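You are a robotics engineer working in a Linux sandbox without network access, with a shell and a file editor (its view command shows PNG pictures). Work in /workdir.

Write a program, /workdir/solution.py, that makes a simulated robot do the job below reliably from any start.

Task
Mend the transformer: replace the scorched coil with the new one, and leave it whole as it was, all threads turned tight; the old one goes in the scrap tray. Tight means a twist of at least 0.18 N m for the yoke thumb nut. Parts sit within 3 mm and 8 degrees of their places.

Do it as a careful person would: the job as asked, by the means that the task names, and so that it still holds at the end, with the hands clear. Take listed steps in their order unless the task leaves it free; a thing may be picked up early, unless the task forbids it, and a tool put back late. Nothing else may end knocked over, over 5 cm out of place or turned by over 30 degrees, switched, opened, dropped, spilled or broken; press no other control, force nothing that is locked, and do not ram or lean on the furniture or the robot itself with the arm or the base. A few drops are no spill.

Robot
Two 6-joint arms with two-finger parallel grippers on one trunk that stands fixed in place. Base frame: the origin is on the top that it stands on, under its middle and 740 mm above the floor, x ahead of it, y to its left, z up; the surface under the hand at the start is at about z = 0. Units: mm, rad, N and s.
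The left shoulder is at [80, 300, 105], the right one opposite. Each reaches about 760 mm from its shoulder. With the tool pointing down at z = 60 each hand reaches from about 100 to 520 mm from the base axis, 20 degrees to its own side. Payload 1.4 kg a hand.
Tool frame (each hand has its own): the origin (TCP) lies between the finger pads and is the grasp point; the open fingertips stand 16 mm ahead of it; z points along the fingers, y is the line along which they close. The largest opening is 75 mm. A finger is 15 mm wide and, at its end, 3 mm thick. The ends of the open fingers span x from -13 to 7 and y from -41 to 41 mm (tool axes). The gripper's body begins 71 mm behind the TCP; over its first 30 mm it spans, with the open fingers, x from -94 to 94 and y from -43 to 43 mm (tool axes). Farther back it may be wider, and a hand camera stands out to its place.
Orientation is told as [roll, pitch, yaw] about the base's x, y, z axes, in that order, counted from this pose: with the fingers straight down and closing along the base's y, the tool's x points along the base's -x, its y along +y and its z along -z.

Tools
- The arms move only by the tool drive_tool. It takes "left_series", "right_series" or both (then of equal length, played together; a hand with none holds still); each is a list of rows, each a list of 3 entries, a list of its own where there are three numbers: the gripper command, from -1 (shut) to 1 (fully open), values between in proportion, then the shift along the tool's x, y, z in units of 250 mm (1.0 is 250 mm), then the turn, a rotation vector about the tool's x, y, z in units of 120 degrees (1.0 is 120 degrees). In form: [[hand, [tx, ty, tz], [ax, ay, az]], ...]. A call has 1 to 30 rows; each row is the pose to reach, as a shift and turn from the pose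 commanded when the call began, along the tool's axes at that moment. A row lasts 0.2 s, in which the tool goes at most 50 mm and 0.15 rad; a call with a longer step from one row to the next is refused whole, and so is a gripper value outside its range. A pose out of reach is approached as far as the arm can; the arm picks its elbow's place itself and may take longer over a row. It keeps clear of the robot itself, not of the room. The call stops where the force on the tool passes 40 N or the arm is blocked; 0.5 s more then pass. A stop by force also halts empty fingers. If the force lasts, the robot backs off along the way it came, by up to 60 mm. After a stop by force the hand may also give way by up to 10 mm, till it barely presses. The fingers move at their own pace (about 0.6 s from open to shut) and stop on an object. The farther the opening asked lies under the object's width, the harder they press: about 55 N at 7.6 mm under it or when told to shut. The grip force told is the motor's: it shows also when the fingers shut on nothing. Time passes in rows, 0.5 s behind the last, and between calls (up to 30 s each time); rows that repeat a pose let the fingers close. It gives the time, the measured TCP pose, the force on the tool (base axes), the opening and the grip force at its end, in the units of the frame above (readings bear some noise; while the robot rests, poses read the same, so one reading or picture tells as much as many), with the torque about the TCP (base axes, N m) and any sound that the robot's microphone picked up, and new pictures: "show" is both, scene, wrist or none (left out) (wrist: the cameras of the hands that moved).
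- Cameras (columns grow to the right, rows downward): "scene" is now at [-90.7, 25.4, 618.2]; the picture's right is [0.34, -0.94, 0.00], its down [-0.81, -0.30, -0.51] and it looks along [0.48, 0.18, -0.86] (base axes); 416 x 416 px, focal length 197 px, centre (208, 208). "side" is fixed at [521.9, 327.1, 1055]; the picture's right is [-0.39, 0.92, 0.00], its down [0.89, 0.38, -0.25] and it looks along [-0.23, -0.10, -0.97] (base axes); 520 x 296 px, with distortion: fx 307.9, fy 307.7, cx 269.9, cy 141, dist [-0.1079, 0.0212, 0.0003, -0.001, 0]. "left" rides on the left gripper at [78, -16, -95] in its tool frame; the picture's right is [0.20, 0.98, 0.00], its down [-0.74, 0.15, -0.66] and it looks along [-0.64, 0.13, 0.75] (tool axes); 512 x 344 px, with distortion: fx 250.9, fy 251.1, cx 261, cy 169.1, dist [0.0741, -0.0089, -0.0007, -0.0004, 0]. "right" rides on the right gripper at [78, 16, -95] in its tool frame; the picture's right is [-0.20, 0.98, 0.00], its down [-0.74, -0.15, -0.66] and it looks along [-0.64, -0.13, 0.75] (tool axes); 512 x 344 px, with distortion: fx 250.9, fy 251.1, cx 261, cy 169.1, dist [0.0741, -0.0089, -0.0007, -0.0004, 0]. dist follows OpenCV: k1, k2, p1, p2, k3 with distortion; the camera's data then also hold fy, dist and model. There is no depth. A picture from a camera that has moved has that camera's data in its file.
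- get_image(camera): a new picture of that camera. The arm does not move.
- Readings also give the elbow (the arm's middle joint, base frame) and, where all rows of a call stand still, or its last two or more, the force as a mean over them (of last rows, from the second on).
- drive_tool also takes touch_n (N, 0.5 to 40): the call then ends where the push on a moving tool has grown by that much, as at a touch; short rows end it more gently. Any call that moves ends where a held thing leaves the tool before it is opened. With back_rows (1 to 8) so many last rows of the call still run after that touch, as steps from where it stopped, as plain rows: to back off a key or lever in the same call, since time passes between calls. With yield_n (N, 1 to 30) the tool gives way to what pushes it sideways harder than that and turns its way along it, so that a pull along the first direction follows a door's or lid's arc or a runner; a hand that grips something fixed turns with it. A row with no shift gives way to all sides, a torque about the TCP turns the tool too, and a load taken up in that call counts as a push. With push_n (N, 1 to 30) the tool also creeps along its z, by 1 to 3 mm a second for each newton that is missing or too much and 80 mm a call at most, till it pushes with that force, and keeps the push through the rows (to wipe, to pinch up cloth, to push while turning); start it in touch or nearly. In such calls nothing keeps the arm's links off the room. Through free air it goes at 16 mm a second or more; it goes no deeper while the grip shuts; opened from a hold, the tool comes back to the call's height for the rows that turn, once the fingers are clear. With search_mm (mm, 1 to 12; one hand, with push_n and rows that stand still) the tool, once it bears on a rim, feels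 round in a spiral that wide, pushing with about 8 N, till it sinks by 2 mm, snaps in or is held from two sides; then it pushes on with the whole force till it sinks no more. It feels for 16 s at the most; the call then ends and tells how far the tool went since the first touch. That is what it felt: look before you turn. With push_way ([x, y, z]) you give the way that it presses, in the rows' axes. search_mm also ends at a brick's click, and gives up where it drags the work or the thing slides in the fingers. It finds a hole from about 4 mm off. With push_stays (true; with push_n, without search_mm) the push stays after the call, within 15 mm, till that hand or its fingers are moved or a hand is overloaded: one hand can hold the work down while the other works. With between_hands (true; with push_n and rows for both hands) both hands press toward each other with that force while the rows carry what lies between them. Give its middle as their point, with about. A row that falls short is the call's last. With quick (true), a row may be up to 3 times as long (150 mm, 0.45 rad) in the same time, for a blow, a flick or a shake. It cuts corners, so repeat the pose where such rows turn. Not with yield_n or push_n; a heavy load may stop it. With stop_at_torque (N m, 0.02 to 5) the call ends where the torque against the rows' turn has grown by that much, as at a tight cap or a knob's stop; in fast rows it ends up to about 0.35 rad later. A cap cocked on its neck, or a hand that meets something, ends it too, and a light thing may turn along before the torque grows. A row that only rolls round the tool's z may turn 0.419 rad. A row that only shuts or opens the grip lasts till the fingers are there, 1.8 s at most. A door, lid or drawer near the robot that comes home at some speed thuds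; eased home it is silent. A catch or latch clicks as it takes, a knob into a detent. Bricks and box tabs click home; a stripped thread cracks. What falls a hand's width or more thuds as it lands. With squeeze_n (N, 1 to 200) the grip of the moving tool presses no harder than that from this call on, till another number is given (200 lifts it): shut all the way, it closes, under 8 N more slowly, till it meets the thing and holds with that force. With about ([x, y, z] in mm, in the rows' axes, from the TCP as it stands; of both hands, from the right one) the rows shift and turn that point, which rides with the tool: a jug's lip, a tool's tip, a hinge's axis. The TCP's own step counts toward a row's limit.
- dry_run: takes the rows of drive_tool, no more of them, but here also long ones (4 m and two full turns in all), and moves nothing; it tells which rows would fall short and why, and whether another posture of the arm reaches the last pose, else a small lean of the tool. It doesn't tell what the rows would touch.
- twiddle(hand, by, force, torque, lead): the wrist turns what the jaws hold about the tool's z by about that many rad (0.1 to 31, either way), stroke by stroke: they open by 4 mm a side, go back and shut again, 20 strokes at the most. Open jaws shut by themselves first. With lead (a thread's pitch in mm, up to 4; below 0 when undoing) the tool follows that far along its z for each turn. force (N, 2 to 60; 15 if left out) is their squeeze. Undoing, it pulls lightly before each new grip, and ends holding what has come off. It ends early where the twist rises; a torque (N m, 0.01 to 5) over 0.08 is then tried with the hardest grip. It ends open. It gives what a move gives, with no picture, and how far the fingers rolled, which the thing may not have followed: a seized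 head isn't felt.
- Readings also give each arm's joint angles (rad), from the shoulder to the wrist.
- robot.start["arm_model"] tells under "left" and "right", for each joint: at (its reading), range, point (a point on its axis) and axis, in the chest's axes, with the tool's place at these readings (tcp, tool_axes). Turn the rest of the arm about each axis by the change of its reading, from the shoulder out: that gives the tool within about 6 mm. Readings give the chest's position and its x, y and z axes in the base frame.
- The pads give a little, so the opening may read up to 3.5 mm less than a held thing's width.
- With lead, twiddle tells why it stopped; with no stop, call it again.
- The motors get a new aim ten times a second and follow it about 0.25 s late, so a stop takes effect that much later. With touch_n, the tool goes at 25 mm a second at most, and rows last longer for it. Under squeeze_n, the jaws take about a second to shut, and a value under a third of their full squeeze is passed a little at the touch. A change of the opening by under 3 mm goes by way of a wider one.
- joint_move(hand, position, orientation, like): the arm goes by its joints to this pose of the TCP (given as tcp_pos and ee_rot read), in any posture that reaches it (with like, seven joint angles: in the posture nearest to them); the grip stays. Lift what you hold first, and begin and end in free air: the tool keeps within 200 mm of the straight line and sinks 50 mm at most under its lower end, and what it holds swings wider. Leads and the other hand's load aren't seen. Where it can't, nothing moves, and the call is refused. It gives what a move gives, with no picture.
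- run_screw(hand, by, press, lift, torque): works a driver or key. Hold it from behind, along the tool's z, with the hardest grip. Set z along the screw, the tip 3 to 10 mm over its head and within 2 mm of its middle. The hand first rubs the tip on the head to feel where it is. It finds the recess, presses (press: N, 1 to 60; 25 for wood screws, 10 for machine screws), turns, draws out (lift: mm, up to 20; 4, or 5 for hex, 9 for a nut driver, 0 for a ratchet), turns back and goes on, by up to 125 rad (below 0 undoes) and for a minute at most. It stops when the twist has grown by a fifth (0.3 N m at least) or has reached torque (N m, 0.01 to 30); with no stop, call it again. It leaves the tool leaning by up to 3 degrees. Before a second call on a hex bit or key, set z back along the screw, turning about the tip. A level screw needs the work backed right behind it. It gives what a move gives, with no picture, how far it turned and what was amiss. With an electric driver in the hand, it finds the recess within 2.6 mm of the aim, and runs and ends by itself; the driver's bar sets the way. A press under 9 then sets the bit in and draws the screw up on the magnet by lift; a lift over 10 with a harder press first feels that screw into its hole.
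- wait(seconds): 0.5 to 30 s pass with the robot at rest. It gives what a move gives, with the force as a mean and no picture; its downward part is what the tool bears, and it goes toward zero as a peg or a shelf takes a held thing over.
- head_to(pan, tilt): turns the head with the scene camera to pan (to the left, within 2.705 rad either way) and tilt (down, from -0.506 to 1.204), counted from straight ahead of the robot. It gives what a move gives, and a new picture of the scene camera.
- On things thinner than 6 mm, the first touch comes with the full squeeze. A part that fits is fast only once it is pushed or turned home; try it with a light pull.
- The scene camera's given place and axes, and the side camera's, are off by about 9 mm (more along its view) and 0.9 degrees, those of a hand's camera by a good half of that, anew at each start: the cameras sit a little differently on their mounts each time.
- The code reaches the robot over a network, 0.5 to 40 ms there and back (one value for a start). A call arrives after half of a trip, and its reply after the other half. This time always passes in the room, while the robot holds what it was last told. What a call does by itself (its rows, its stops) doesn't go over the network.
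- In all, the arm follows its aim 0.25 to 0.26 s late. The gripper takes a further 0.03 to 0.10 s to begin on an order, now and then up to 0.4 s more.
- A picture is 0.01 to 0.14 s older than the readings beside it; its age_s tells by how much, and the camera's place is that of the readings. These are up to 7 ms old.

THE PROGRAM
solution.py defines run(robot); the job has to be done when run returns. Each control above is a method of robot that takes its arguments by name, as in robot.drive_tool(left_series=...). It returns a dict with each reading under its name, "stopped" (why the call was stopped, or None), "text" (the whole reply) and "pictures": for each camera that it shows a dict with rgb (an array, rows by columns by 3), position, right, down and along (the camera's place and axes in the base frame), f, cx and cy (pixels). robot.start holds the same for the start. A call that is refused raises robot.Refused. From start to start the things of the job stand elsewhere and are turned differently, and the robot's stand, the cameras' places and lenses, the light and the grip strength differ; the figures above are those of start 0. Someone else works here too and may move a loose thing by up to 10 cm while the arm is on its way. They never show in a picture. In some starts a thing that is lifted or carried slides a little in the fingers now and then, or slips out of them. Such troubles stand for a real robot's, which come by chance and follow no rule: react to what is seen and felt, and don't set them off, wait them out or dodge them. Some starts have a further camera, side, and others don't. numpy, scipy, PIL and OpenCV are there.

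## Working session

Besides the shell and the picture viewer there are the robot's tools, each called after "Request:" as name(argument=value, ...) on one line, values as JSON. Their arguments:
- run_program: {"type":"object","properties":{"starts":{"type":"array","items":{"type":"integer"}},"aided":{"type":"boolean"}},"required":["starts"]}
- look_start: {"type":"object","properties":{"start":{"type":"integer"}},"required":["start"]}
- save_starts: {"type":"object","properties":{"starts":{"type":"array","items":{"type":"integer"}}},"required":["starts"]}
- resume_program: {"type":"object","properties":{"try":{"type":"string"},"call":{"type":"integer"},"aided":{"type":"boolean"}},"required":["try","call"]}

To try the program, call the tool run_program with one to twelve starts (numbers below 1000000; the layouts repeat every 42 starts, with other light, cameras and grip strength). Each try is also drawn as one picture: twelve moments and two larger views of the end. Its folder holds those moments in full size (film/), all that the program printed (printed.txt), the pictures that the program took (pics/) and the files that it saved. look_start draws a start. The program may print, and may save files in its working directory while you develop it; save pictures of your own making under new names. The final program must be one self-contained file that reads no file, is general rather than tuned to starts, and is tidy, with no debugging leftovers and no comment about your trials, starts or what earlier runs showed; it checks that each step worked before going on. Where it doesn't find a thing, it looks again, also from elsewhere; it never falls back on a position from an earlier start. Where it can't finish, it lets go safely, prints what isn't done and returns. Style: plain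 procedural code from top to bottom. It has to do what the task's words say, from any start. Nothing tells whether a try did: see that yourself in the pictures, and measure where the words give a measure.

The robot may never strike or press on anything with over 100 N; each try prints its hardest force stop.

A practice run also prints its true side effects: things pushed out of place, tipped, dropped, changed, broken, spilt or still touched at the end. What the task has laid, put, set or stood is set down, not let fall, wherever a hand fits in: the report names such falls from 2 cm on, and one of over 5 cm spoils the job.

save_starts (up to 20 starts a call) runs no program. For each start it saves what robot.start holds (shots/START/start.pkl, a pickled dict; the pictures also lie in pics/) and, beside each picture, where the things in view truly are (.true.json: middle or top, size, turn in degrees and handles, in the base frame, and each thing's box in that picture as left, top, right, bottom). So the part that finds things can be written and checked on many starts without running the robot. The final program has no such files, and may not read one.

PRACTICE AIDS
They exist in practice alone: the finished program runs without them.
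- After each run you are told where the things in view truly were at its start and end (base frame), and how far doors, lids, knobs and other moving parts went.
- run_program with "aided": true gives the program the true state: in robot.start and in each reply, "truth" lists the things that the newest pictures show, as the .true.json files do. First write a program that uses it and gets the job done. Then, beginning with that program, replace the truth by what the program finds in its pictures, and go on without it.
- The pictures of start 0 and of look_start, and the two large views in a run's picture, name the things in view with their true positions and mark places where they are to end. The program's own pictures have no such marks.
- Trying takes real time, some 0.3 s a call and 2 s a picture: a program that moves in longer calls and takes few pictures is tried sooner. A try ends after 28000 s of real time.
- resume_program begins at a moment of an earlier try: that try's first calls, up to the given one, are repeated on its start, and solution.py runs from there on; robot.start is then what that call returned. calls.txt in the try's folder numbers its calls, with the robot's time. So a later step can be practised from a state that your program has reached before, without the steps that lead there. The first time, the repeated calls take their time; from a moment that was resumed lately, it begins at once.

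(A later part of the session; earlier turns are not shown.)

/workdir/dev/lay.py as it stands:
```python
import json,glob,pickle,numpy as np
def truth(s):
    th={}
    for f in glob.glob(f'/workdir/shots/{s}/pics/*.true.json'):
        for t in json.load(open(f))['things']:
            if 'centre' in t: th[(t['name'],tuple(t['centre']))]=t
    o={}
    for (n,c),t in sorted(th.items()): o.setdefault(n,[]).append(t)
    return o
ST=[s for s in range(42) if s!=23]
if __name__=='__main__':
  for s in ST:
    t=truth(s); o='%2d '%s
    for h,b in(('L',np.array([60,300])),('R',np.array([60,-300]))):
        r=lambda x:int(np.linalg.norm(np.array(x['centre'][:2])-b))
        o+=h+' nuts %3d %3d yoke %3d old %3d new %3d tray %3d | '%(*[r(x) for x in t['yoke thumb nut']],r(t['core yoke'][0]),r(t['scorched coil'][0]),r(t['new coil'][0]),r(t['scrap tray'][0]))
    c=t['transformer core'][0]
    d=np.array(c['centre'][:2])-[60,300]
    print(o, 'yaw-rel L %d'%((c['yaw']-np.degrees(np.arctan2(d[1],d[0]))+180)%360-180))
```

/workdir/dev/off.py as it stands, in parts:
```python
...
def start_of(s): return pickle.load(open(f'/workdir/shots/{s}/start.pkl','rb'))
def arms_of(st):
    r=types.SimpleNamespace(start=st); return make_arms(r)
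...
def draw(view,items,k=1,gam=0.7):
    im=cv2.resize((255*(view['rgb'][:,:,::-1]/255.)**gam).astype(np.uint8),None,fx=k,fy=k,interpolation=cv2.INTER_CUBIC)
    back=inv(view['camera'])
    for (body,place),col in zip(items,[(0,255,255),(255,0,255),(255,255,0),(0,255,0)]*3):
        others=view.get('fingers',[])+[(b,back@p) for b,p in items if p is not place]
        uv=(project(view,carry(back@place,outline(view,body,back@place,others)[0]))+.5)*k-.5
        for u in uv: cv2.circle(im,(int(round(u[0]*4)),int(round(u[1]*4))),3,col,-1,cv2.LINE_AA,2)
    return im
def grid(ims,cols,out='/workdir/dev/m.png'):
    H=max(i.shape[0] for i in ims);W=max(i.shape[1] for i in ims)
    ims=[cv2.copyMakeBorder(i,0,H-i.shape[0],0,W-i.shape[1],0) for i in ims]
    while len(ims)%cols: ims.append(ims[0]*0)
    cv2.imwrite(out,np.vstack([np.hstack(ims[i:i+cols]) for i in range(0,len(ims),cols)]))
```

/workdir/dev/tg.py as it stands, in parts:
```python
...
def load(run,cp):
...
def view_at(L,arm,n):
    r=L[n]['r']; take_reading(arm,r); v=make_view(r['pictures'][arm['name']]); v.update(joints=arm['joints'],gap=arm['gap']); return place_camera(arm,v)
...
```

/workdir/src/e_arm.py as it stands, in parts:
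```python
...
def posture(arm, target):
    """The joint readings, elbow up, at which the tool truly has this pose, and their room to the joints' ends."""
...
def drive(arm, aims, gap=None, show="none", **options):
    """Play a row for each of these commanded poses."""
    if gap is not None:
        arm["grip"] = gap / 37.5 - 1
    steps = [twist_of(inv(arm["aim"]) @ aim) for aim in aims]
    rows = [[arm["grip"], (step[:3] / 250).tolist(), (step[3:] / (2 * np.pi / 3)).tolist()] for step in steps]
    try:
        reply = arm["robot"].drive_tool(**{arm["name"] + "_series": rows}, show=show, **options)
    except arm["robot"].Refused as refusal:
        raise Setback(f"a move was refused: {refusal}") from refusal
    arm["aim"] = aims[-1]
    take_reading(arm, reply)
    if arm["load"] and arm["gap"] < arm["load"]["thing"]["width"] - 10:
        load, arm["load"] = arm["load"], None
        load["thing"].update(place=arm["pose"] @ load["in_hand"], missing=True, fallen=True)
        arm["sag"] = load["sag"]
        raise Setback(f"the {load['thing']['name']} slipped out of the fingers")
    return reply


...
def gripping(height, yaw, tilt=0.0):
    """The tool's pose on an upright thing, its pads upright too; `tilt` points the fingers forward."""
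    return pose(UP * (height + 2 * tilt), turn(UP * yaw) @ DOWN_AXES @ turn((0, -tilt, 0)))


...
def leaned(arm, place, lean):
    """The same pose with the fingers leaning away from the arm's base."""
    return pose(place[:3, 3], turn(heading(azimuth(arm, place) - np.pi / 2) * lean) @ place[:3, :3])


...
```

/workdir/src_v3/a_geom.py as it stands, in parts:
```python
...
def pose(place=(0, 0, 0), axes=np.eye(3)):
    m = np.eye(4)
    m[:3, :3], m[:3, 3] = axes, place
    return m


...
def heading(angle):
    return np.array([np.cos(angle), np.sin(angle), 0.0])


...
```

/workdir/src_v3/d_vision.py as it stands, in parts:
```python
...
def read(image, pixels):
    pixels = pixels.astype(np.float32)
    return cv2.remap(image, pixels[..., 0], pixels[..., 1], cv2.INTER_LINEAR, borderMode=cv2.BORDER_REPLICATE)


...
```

View /workdir/dev/m.png

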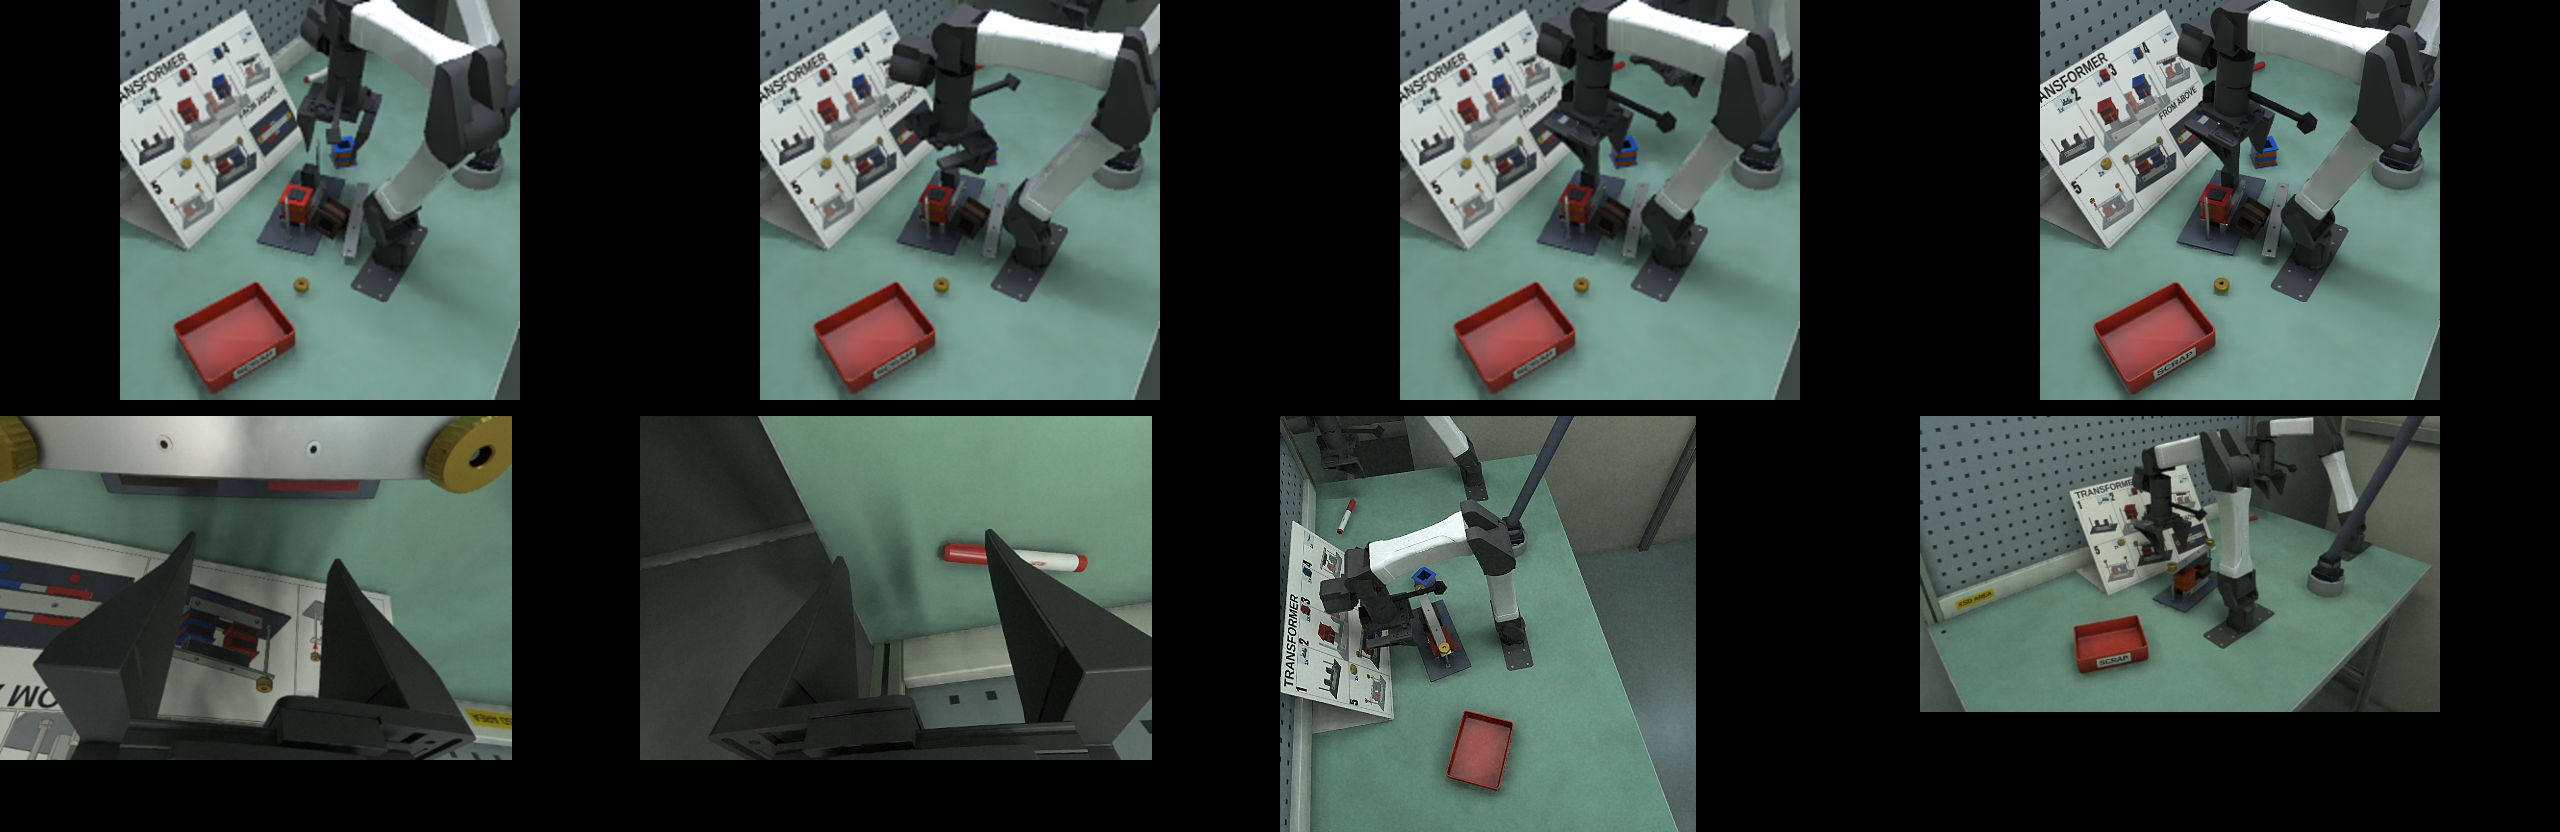

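```bash
cd /workdir && n=$(grep -n "grasp first nut transformer 0.28" runs/032_start45/log.txt | head -1 | cut -d: -f1); sed -n "$n,+62p" runs/032_start45/log.txt | grep -v "likely\|  fit" | sed 's/drive_tool//; s/{.show.: .none.}//; s/ T \[[^]]*\]//' | cut -c1-200; grep -n "out of reach" runs/032_start45/log.txt | cut -c1-60
```

```text
grasp first nut transformer 0.28 yaw 0.52 tilt 0.0
#432  left 17  t 1084.2 p [263.0, 403.0, 160.2] [0.019, 0.002, 0.489] F [-2.6, -1.2, -1.5] gap 48.1 0.0 []
#433  left 1 {'show': 'wrist'} t 1085.0 p [263.0, 403.1, 160.2] [0.019, 0.002, 0.489] F [-3.3, -1.7, -2.0] gap 48.1 0.0 []
  watch first nut 0.71 (260.7 395.7 -0.6 | yaw -0.1 lean 0.2) [ -0.45   3.2    5.12 -11.26 -15.4   36.95]
#434  left 8  t 1087.3 p [258.2, 399.3, 97.4] [0.018, -0.003, 0.48] F [0.8, 1.0, 1.0] gap 48.1 0.1 []
#435  left 1 {'show': 'wrist'} t 1088.1 p [258.2, 399.3, 97.4] [0.018, -0.002, 0.48] F [2.3, 1.1, 1.3] gap 48.1 0.0 []
  watch first nut 0.96 (261.9 394.0 -1.4 | yaw -0.8 lean 0.1) [ -0.45   3.2    5.12 -11.26 -15.4   36.95]
#436  left 6  t 1090.0 p [257.5, 395.9, 54.0] [0.016, 0.0, 0.473] F [-0.1, 0.1, 1.2] gap 48.1 0.0 []
#437  left 1 {'show': 'wrist'} t 1090.7 p [257.4, 395.9, 54.0] [0.016, 0.0, 0.473] F [-0.9, -0.3, 0.3] gap 48.1 0.1 []
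  watch first nut 0.94 (262.2 393.7 -2.4 | yaw -0.8 lean 0.1) [ -0.45   3.2    5.12 -11.26 -15.4   36.95]
#438  left 5  t 1092.4 p [257.6, 396.7, 25.7] [0.016, 0.002, 0.473] F [-0.9, -0.4, 1.9] gap 48.1 0.0 []
#439  left 1 {'show': 'wrist'} t 1093.2 p [257.4, 396.8, 25.7] [0.016, 0.002, 0.475] F [-0.7, 0.9, 0.8] gap 48.1 0.0 []
  watch first nut 0.97 (262.4 394.0 -1.9 | yaw -0.7 lean 0.1) [ -0.45   3.2    5.12 -11.26 -15.4   36.95]
#440  left 3  t 1094.5 p [255.4, 396.1, 23.5] [0.017, 0.017, 0.474] F [-1.2, -0.9, 0.0] gap 48.1 0.1 []
#441  left 1  t 1095.4 p [255.7, 396.0, 23.5] [0.014, 0.015, 0.475] F [-0.4, -0.7, 1.3] gap 24.6 51.0 []
#442  left 6  t 1097.1 p [259.0, 397.0, 46.4] [0.014, 0.023, 0.473] F [-0.3, -0.1, -2.3] gap 24.6 50.9 []
#443  left 24  t 1102.7 p [188.7, 63.5, 163.3] [-0.016, -0.002, -1.696] F [-1.3, 2.7, -2.7] gap 24.6 50.8 []
#444  left 1 {'show': 'wrist'} t 1103.4 p [188.7, 63.4, 163.4] [-0.016, -0.002, -1.696] F [-0.3, 2.7, -0.8] gap 24.4 51.7 []
  watch transformer 0.86 (227.4 129.9 -0.3 | yaw -124.4 lean 1.0) [ -0.45   3.2    5.12 -11.26 -15.4   36.95]
  load 0.97 slid [0.1 0.3 0.0 | -0.1 -0.5 -0.0]
     on thing [87.5 6.5 136.5 | -0.7 -0.7 -0.6]
#445  left 3  t 1104.8 p [187.0, 64.6, 155.3] [-0.007, 0.006, -1.686] F [0.9, -3.0, 0.5] gap 24.4 50.8 []
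#446  left 1 {'show': 'wrist'} t 1105.5 p [186.9, 64.6, 155.3] [-0.007, 0.006, -1.686] F [1.8, -3.5, 1.2] gap 24.4 51.2 []
  watch transformer 0.79 (227.3 129.9 -0.2 | yaw -124.3 lean 1.0) [ -0.26   3.59   5.04 -11.31 -15.09  37.26]
  load 0.96 slid [0.1 0.2 -0.0 | -0.1 -0.5 -0.0]
     on thing [86.8 4.2 128.3 | -0.5 -0.1 -0.1]
#447  left 3  t 1107.0 p [185.0, 65.2, 152.3] [0.002, 0.002, -1.679] F [1.8, -1.3, 0.5] gap 24.4 51.1 []
#448  left 1 {'show': 'wrist'} t 1107.7 p [185.0, 65.3, 152.3] [0.002, 0.002, -1.679] F [1.8, -2.6, -0.2] gap 24.4 51.2 []
  watch transformer 0.86 (227.8 130.1 -0.0 | yaw -124.4 lean 0.9) [ -0.08   3.9    5.03 -11.3  -14.67  37.47]
  load 0.96 slid [0.1 0.3 -0.0 | -0.1 -0.4 -0.0]
     on thing [87.3 2.5 125.2 | -0.0 -0.1 0.4]
#449  left 8  t 1110.2 p [184.4, 64.4, 140.8] [0.003, 0.0, -1.686] F [1.7, -2.3, 1.8] gap 24.4 51.0 []
#450  left 1 {'show': 'wrist'} t 1110.9 p [184.4, 64.4, 140.8] [0.003, 0.0, -1.686] F [2.1, -2.7, 1.3] gap 24.4 50.7 []
  watch transformer 0.85 (227.7 129.6 -0.1 | yaw -124.5 lean 0.9) [  0.1    4.3    5.07 -11.44 -14.41  37.83]
  load 0.97 slid [0.1 0.2 0.1 | -0.1 -0.6 -0.0]
     on thing [87.9 2.5 113.6 | 0.1 -0.3 0.1]
FEEL 0
#451  left 29  t 1117.6 p [184.4, 64.6, 141.6] [0.002, 0.0, -1.689] F [2.0, -2.4, 1.3] gap 24.4 50.7 []
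#452  left 1 {'show': 'wrist'} t 1118.3 p [184.3, 64.6, 141.6] [0.002, 0.0, -1.689] F [1.6, -2.4, 1.1] gap 24.4 50.8 []
  watch transformer 0.85 (227.4 129.7 -0.2 | yaw -124.5 lean 0.9) [  0.12   4.68   5.23 -11.51 -14.08  38.1 ]
  load 0.94 slid [0.1 0.2 0.1 | -0.1 -0.8 -0.0]
     on thing [87.8 2.6 114.3 | 0.1 -0.4 -0.1]
FEEL 1
#453  left 29  t 1125.1 p [184.2, 65.3, 141.5] [0.004, 0.0, -1.689] F [1.7, -2.0, 0.9] gap 24.4 51.2 []
#454  left 1 {'show': 'wrist'} t 1125.8 p [184.2, 65.3, 141.5] [0.004, 0.0, -1.689] F [1.9, -1.7, 0.7] gap 24.4 52.0 []
  watch transformer 0.87 (227.7 129.9 -0.2 | yaw -124.5 lean 0.8) [  0.12   5.01   5.31 -11.59 -13.68  38.26]
  load 0.96 slid [0.1 0.2 0.0 | -0.1 -0.8 -0.0]
     on thing [87.4 2.1 114.2 | 0.2 -0.4 -0.1]
FEEL 2
#455  left 29  t 1132.5 p [184.4, 65.3, 141.7] [0.004, -0.001, -1.689] F [1.3, -2.2, 0.8] gap 24.4 51.5 []
#456  left 1 {'show': 'wrist'} t 1133.2 p [184.4, 65.3, 141.7] [0.004, -0.001, -1.689] F [1.1, -2.0, 1.1] gap 24.4 50.8 []
  watch transformer 0.86 (227.5 130.2 -0.1 | yaw -124.5 lean 0.8) [  0.23   5.35   5.32 -11.67 -13.34  38.45]
  load 0.96 slid [0.1 0.2 -0.0 | -0.1 -0.7 -0.0]
     on thing [87.2 2.6 114.4 | 0.2 -0.4 -0.1]
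FEEL 3
#457  left 29  t 1140.0 p [185.0, 64.9, 141.1] [0.005, -0.007, -1.691] F [0.7, -1.3, 0.1] gap 24.4 51.1 []
#458  left 1 {'show': 'wrist'} t 1140.7 p [185.0, 64.9, 141.1] [0.005, -0.007, -1.691] F [0.5, -1.1, 0.9] gap 24.4 50.9 []
  watch transformer 0.85 (227.3 130.2 0.0 | yaw -124.4 lean 0.8) [  0.27   5.61   5.27 -11.78 -13.    38.56]
  load 0.96 slid [0.2 0.2 -0.0 | -0.1 -0.8 -0.0]
     on thing [87.2 3.5 113.6 | 0.5 -0.7 -0.2]
#459  left 3  t 1142.2 p [187.1, 64.1, 153.9] [0.009, -0.012, -1.689] F [-1.7, 2.9, -2.4] gap 24.4 51.4 []
#460  left 3  t 1143.3 p [182.8, 64.0, 160.4] [0.007, 0.002, -1.689] F [-0.4, 2.9, -2.5] gap 24.4 50.9 []
#461  left 1 {'show': 'wrist'} t 1144.0 p [182.8, 64.0, 160.4] [0.007, 0.002, -1.691] F [-0.3, 3.1, -1.6] gap 24.4 51.3 []
620:#333 drive_tool left 17 {'show': 'none'} t 779.1 p [207.
643:#343 drive_tool left 17 {'show': 'none'} t 812.3 p [207.
666:#353 drive_tool left 17 {'show': 'none'} t 844.8 p [207.
```

```bash
cd /workdir && ls runs/032_start64/o_*fall* | head -30; python3 -c "
import cv2,numpy as np,glob
fs=sorted(glob.glob('runs/032_start64/o_*fall*'))
fs=[f for f in fs if int(f.split('o_')[1][:3])>240]
ims=[cv2.resize(cv2.imread(f),None,fx=.6,fy=.6,interpolation=cv2.INTER_AREA) for f in fs[:3]+fs[-6:]]
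exec(open('dev/off.py').read()); grid(ims,3)"
```

```text
runs/032_start64/o_176_fall0.jpg
runs/032_start64/o_176_fall1.jpg
runs/032_start64/o_176_fall2.jpg
runs/032_start64/o_254_fall0.jpg
runs/032_start64/o_254_fall1.jpg
runs/032_start64/o_254_fall2.jpg
runs/032_start64/o_272_fall0.jpg
runs/032_start64/o_272_fall1.jpg
runs/032_start64/o_272_fall2.jpg
runs/032_start64/o_302_fall0.jpg
runs/032_start64/o_302_fall1.jpg
runs/032_start64/o_302_fall2.jpg
runs/032_start64/o_320_fall0.jpg
runs/032_start64/o_320_fall1.jpg
runs/032_start64/o_320_fall2.jpg
runs/032_start64/o_349_fall0.jpg
runs/032_start64/o_349_fall1.jpg
runs/032_start64/o_349_fall2.jpg
runs/032_start64/o_367_fall0.jpg
runs/032_start64/o_367_fall1.jpg
runs/032_start64/o_367_fall2.jpg
runs/032_start64/o_400_fall0.jpg
runs/032_start64/o_400_fall1.jpg
runs/032_start64/o_400_fall2.jpg
runs/032_start64/o_418_fall0.jpg
runs/032_start64/o_418_fall1.jpg
runs/032_start64/o_418_fall2.jpg
```

View /workdir/dev/m.png

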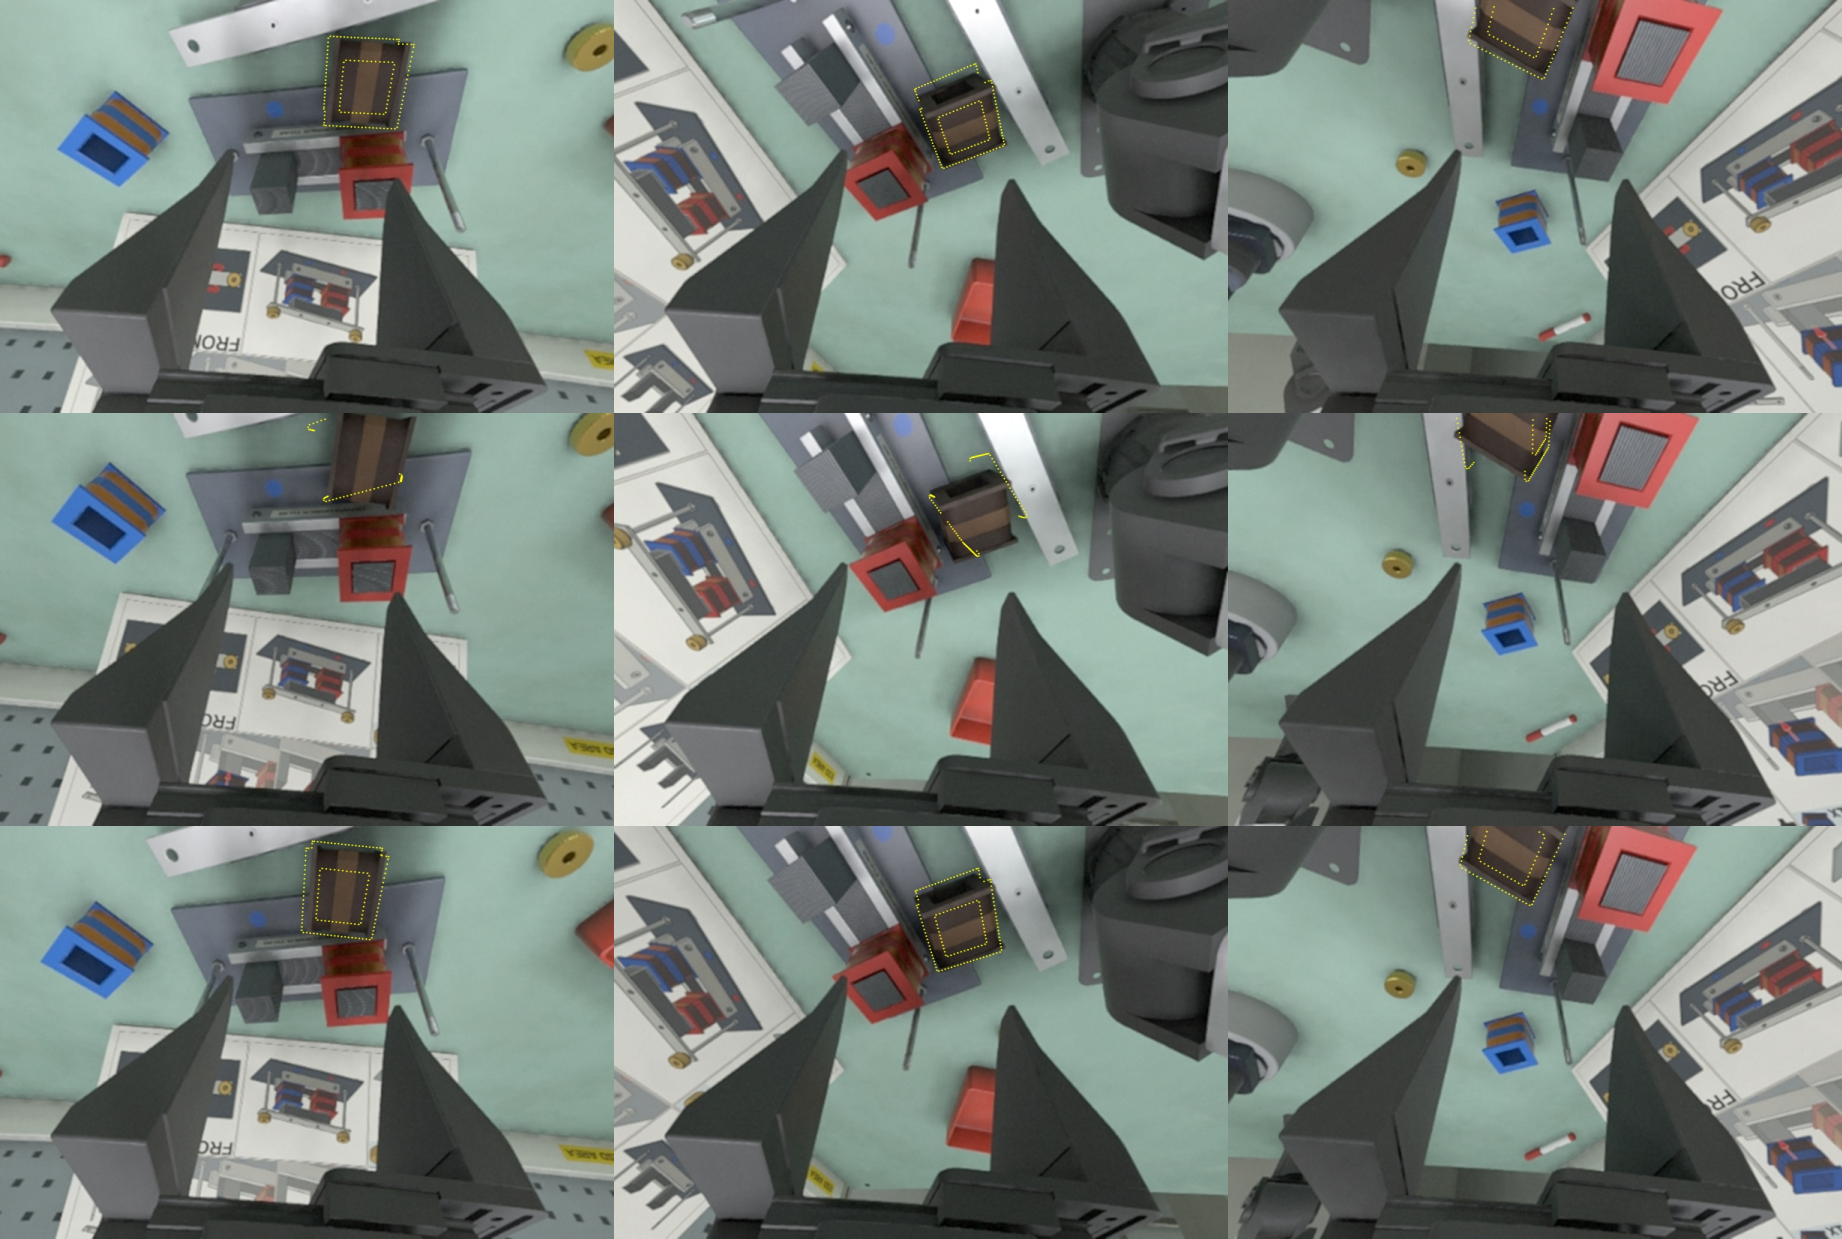

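```bash
cd /workdir && cat > dev/t4.py <<'EOF'
exec(open('/workdir/dev/tg.py').read())
things,arms,L=load('032_start64',176); arm=arms[0]
COL=np.array([(120,200,120),(160,110,110),(0,200,230),(0,0,255),(255,80,0),(30,60,110),(0,130,255),(90,90,90),(240,240,240),(40,40,40),(0,0,0),(255,0,255)],np.uint8)
ims=[]
for n in (250,252,254):
    v=view_at(L,arm,n); im=draw(v,[],2); p=cv2.resize(COL[v['paint'][:12].argmax(0)],None,fx=2,fy=2,interpolation=cv2.INTER_NEAREST)
    ims+=[im[:460,:],p[:460,:]]
grid(ims,2)
EOF
python3 dev/t4.py
```

```text
(no output)
```

View /workdir/dev/m.png

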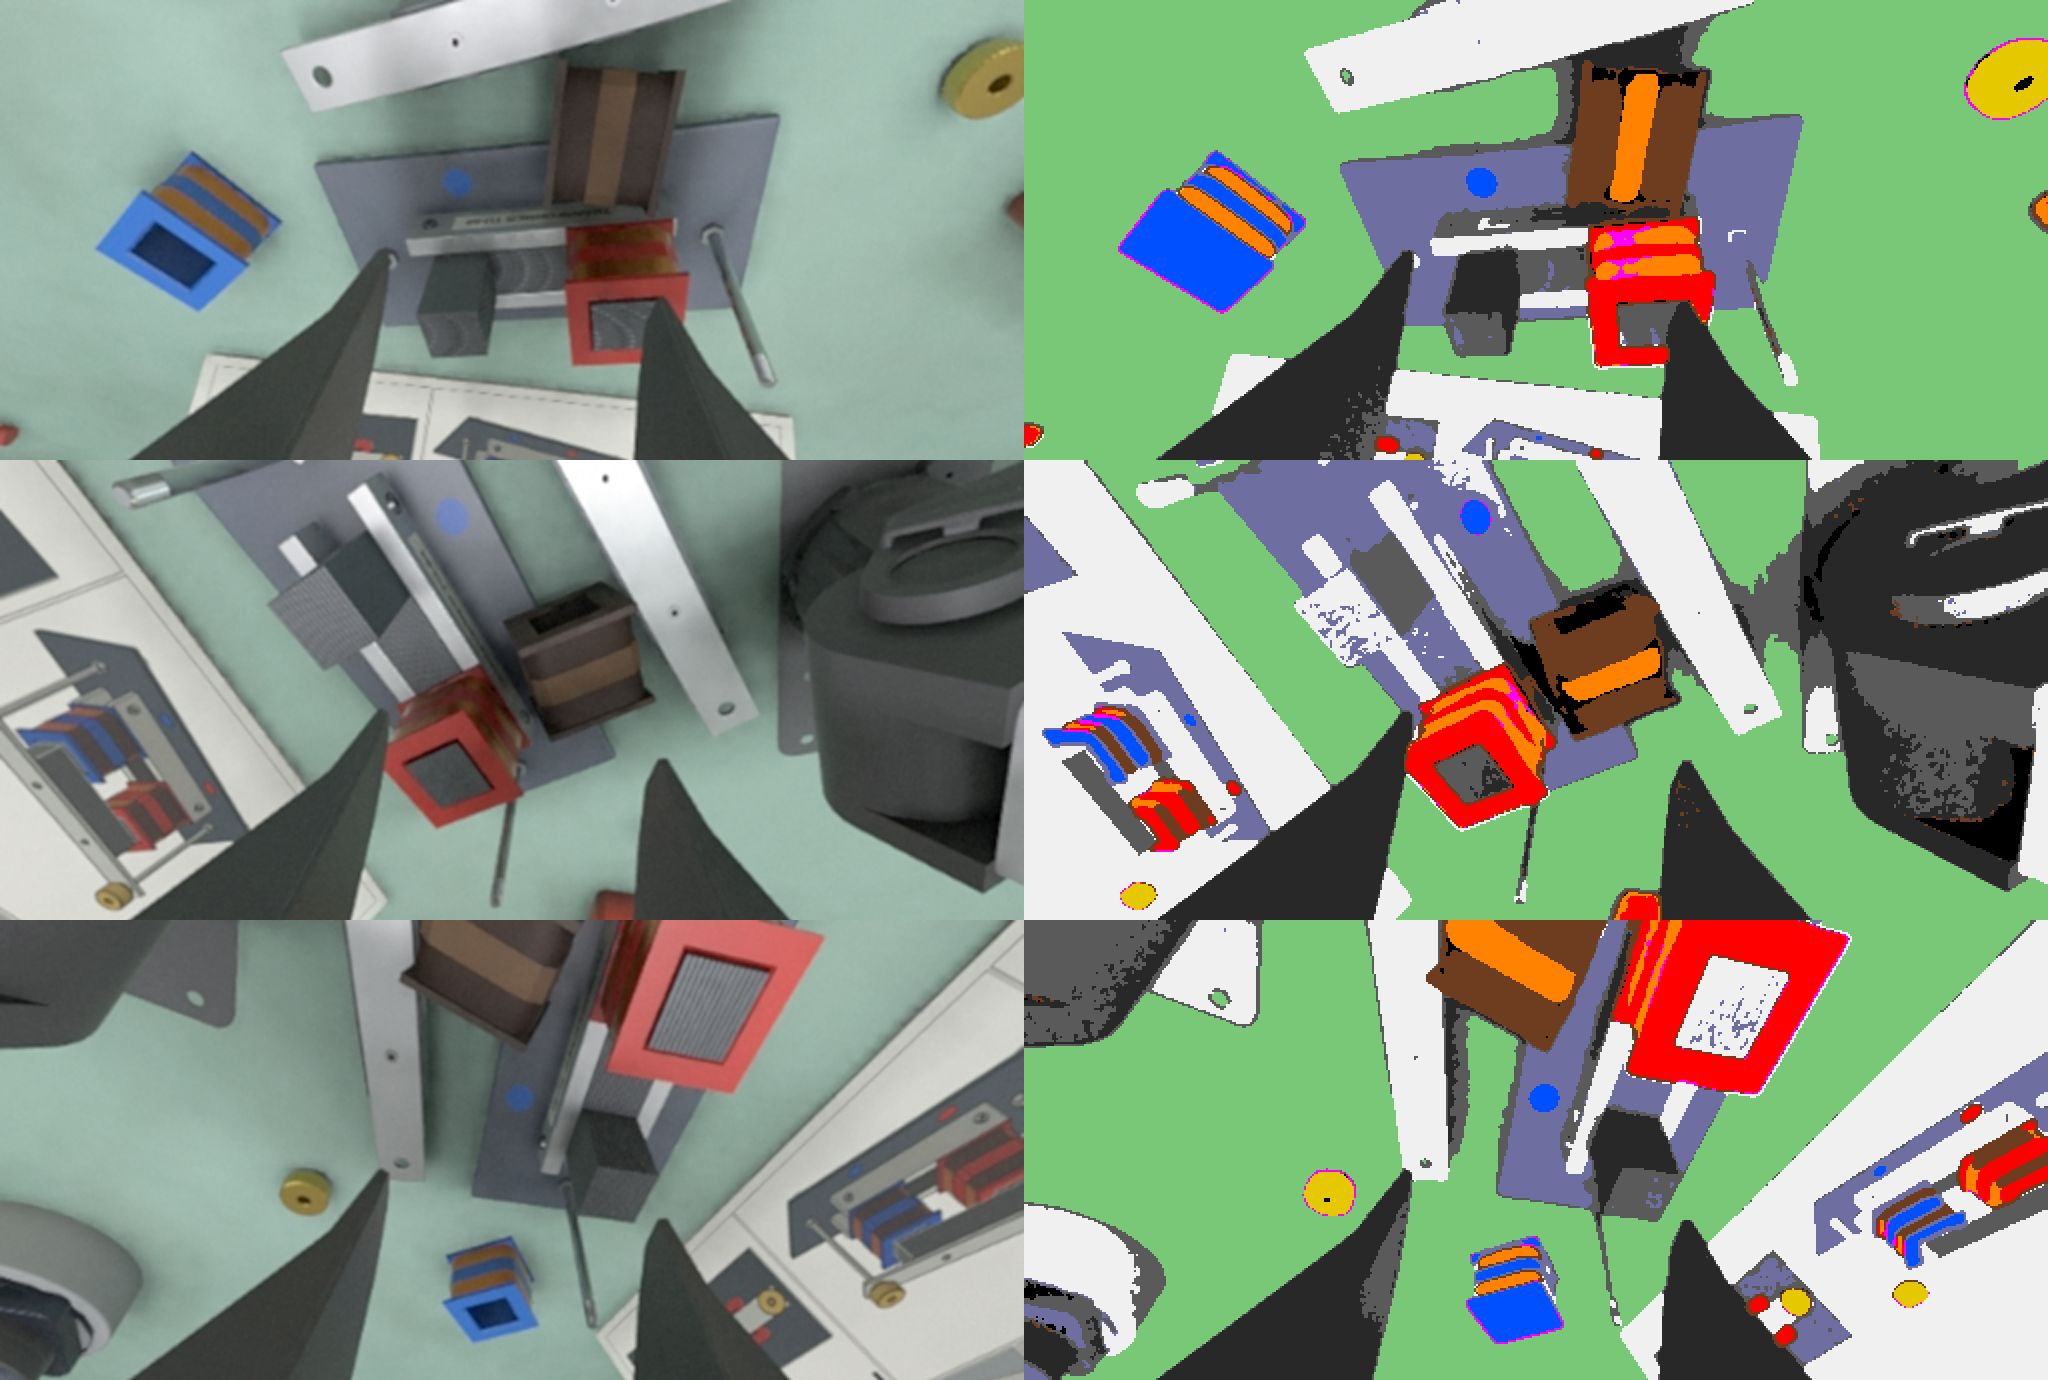

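```bash
cd /workdir && grep -l "dry_run" runs/*/log.txt runs/*/printed.txt dev/*.py 2>/dev/null | head; grep -h "dry_run" runs/*/log.txt | head -8 | cut -c1-500; python3 - <<'EOF'
exec(open('/workdir/dev/off.py').read())
arm=arms_of(start_of(3))[0]
print(arm['range'],arm['points'],arm['axes'],arm['at'])
for r in (100,120,140,175,200):
  for z in (20,165):
    print(r,z,[ (lean,posture(arm,leaned(arm,pose(arm['base']+heading(0)*r)@gripping(z,0),lean))[0][1:4].round(2).tolist()) for lean in (0,0.15,0.5,0.85)])
EOF
```

```text
[[-2.58  3.02]
 [-1.54  2.06]
 [ 0.03  3.05]
 [-1.54  1.54]
 [ 0.03  3.11]
 [-2.06  2.06]] [[ 60.  299.9  64.1]
 [ 80.  299.7 105. ]
 [194.3 298.8 343. ]
 [445.3 296.9 368. ]
 [483.3 296.7 293.2]
 [443.1 296.7 258.7]] [[ 0.    0.   -1.  ]
 [ 0.01  1.    0.  ]
 [ 0.01  1.    0.  ]
 [ 0.01  1.    0.  ]
 [ 1.   -0.01 -0.02]
 [ 0.02  0.01  1.  ]] [0.01 0.45 1.26 1.45 1.56 0.01]
100 20 [(0, [-0.45, 2.59, 1.0]), (0.15, [-0.65, 2.66, 0.98]), (0.5, [-1.18, 2.81, 1.02]), (0.85, [-1.82, 2.88, 1.23])]
100 165 [(0, [-0.47, 2.02, 1.59]), (0.15, [-0.6, 2.06, 1.53]), (0.5, [-0.93, 2.18, 1.39]), (0.85, [-1.28, 2.32, 1.25])]
120 20 [(0, [-0.35, 2.54, 0.95]), (0.15, [-0.54, 2.62, 0.91]), (0.5, [-1.05, 2.8, 0.89]), (0.85, [-1.69, 2.92, 1.06])]
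120 165 [(0, [-0.4, 1.98, 1.56]), (0.15, [-0.53, 2.03, 1.49]), (0.5, [-0.85, 2.18, 1.32]), (0.85, [-1.21, 2.34, 1.16])]
140 20 [(0, [-0.26, 2.48, 0.92]), (0.15, [-0.44, 2.57, 0.86]), (0.5, [-0.91, 2.78, 0.77]), (0.85, [-1.54, 2.95, 0.88])]
140 165 [(0, [-0.32, 1.93, 1.53]), (0.15, [-0.45, 2.0, 1.45]), (0.5, [-0.78, 2.17, 1.26]), (0.85, [-1.14, 2.36, 1.08])]
175 20 [(0, [-0.11, 2.36, 0.89]), (0.15, [-0.27, 2.47, 0.79]), (0.5, [-0.69, 2.73, 0.6]), (0.85, [-1.22, 2.97, 0.55])]
175 165 [(0, [-0.19, 1.84, 1.49]), (0.15, [-0.32, 1.92, 1.4]), (0.5, [-0.65, 2.13, 1.16]), (0.85, [-1.01, 2.36, 0.93])]
200 20 [(0, [-0.01, 2.27, 0.89]), (0.15, [-0.17, 2.39, 0.77]), (0.5, [-0.54, 2.67, 0.51]), (0.85, [-0.99, 2.95, 0.33])]
200 165 [(0, [-0.1, 1.76, 1.48]), (0.15, [-0.23, 1.85, 1.37]), (0.5, [-0.56, 2.1, 1.1]), (0.85, [-0.91, 2.36, 0.84])]
```

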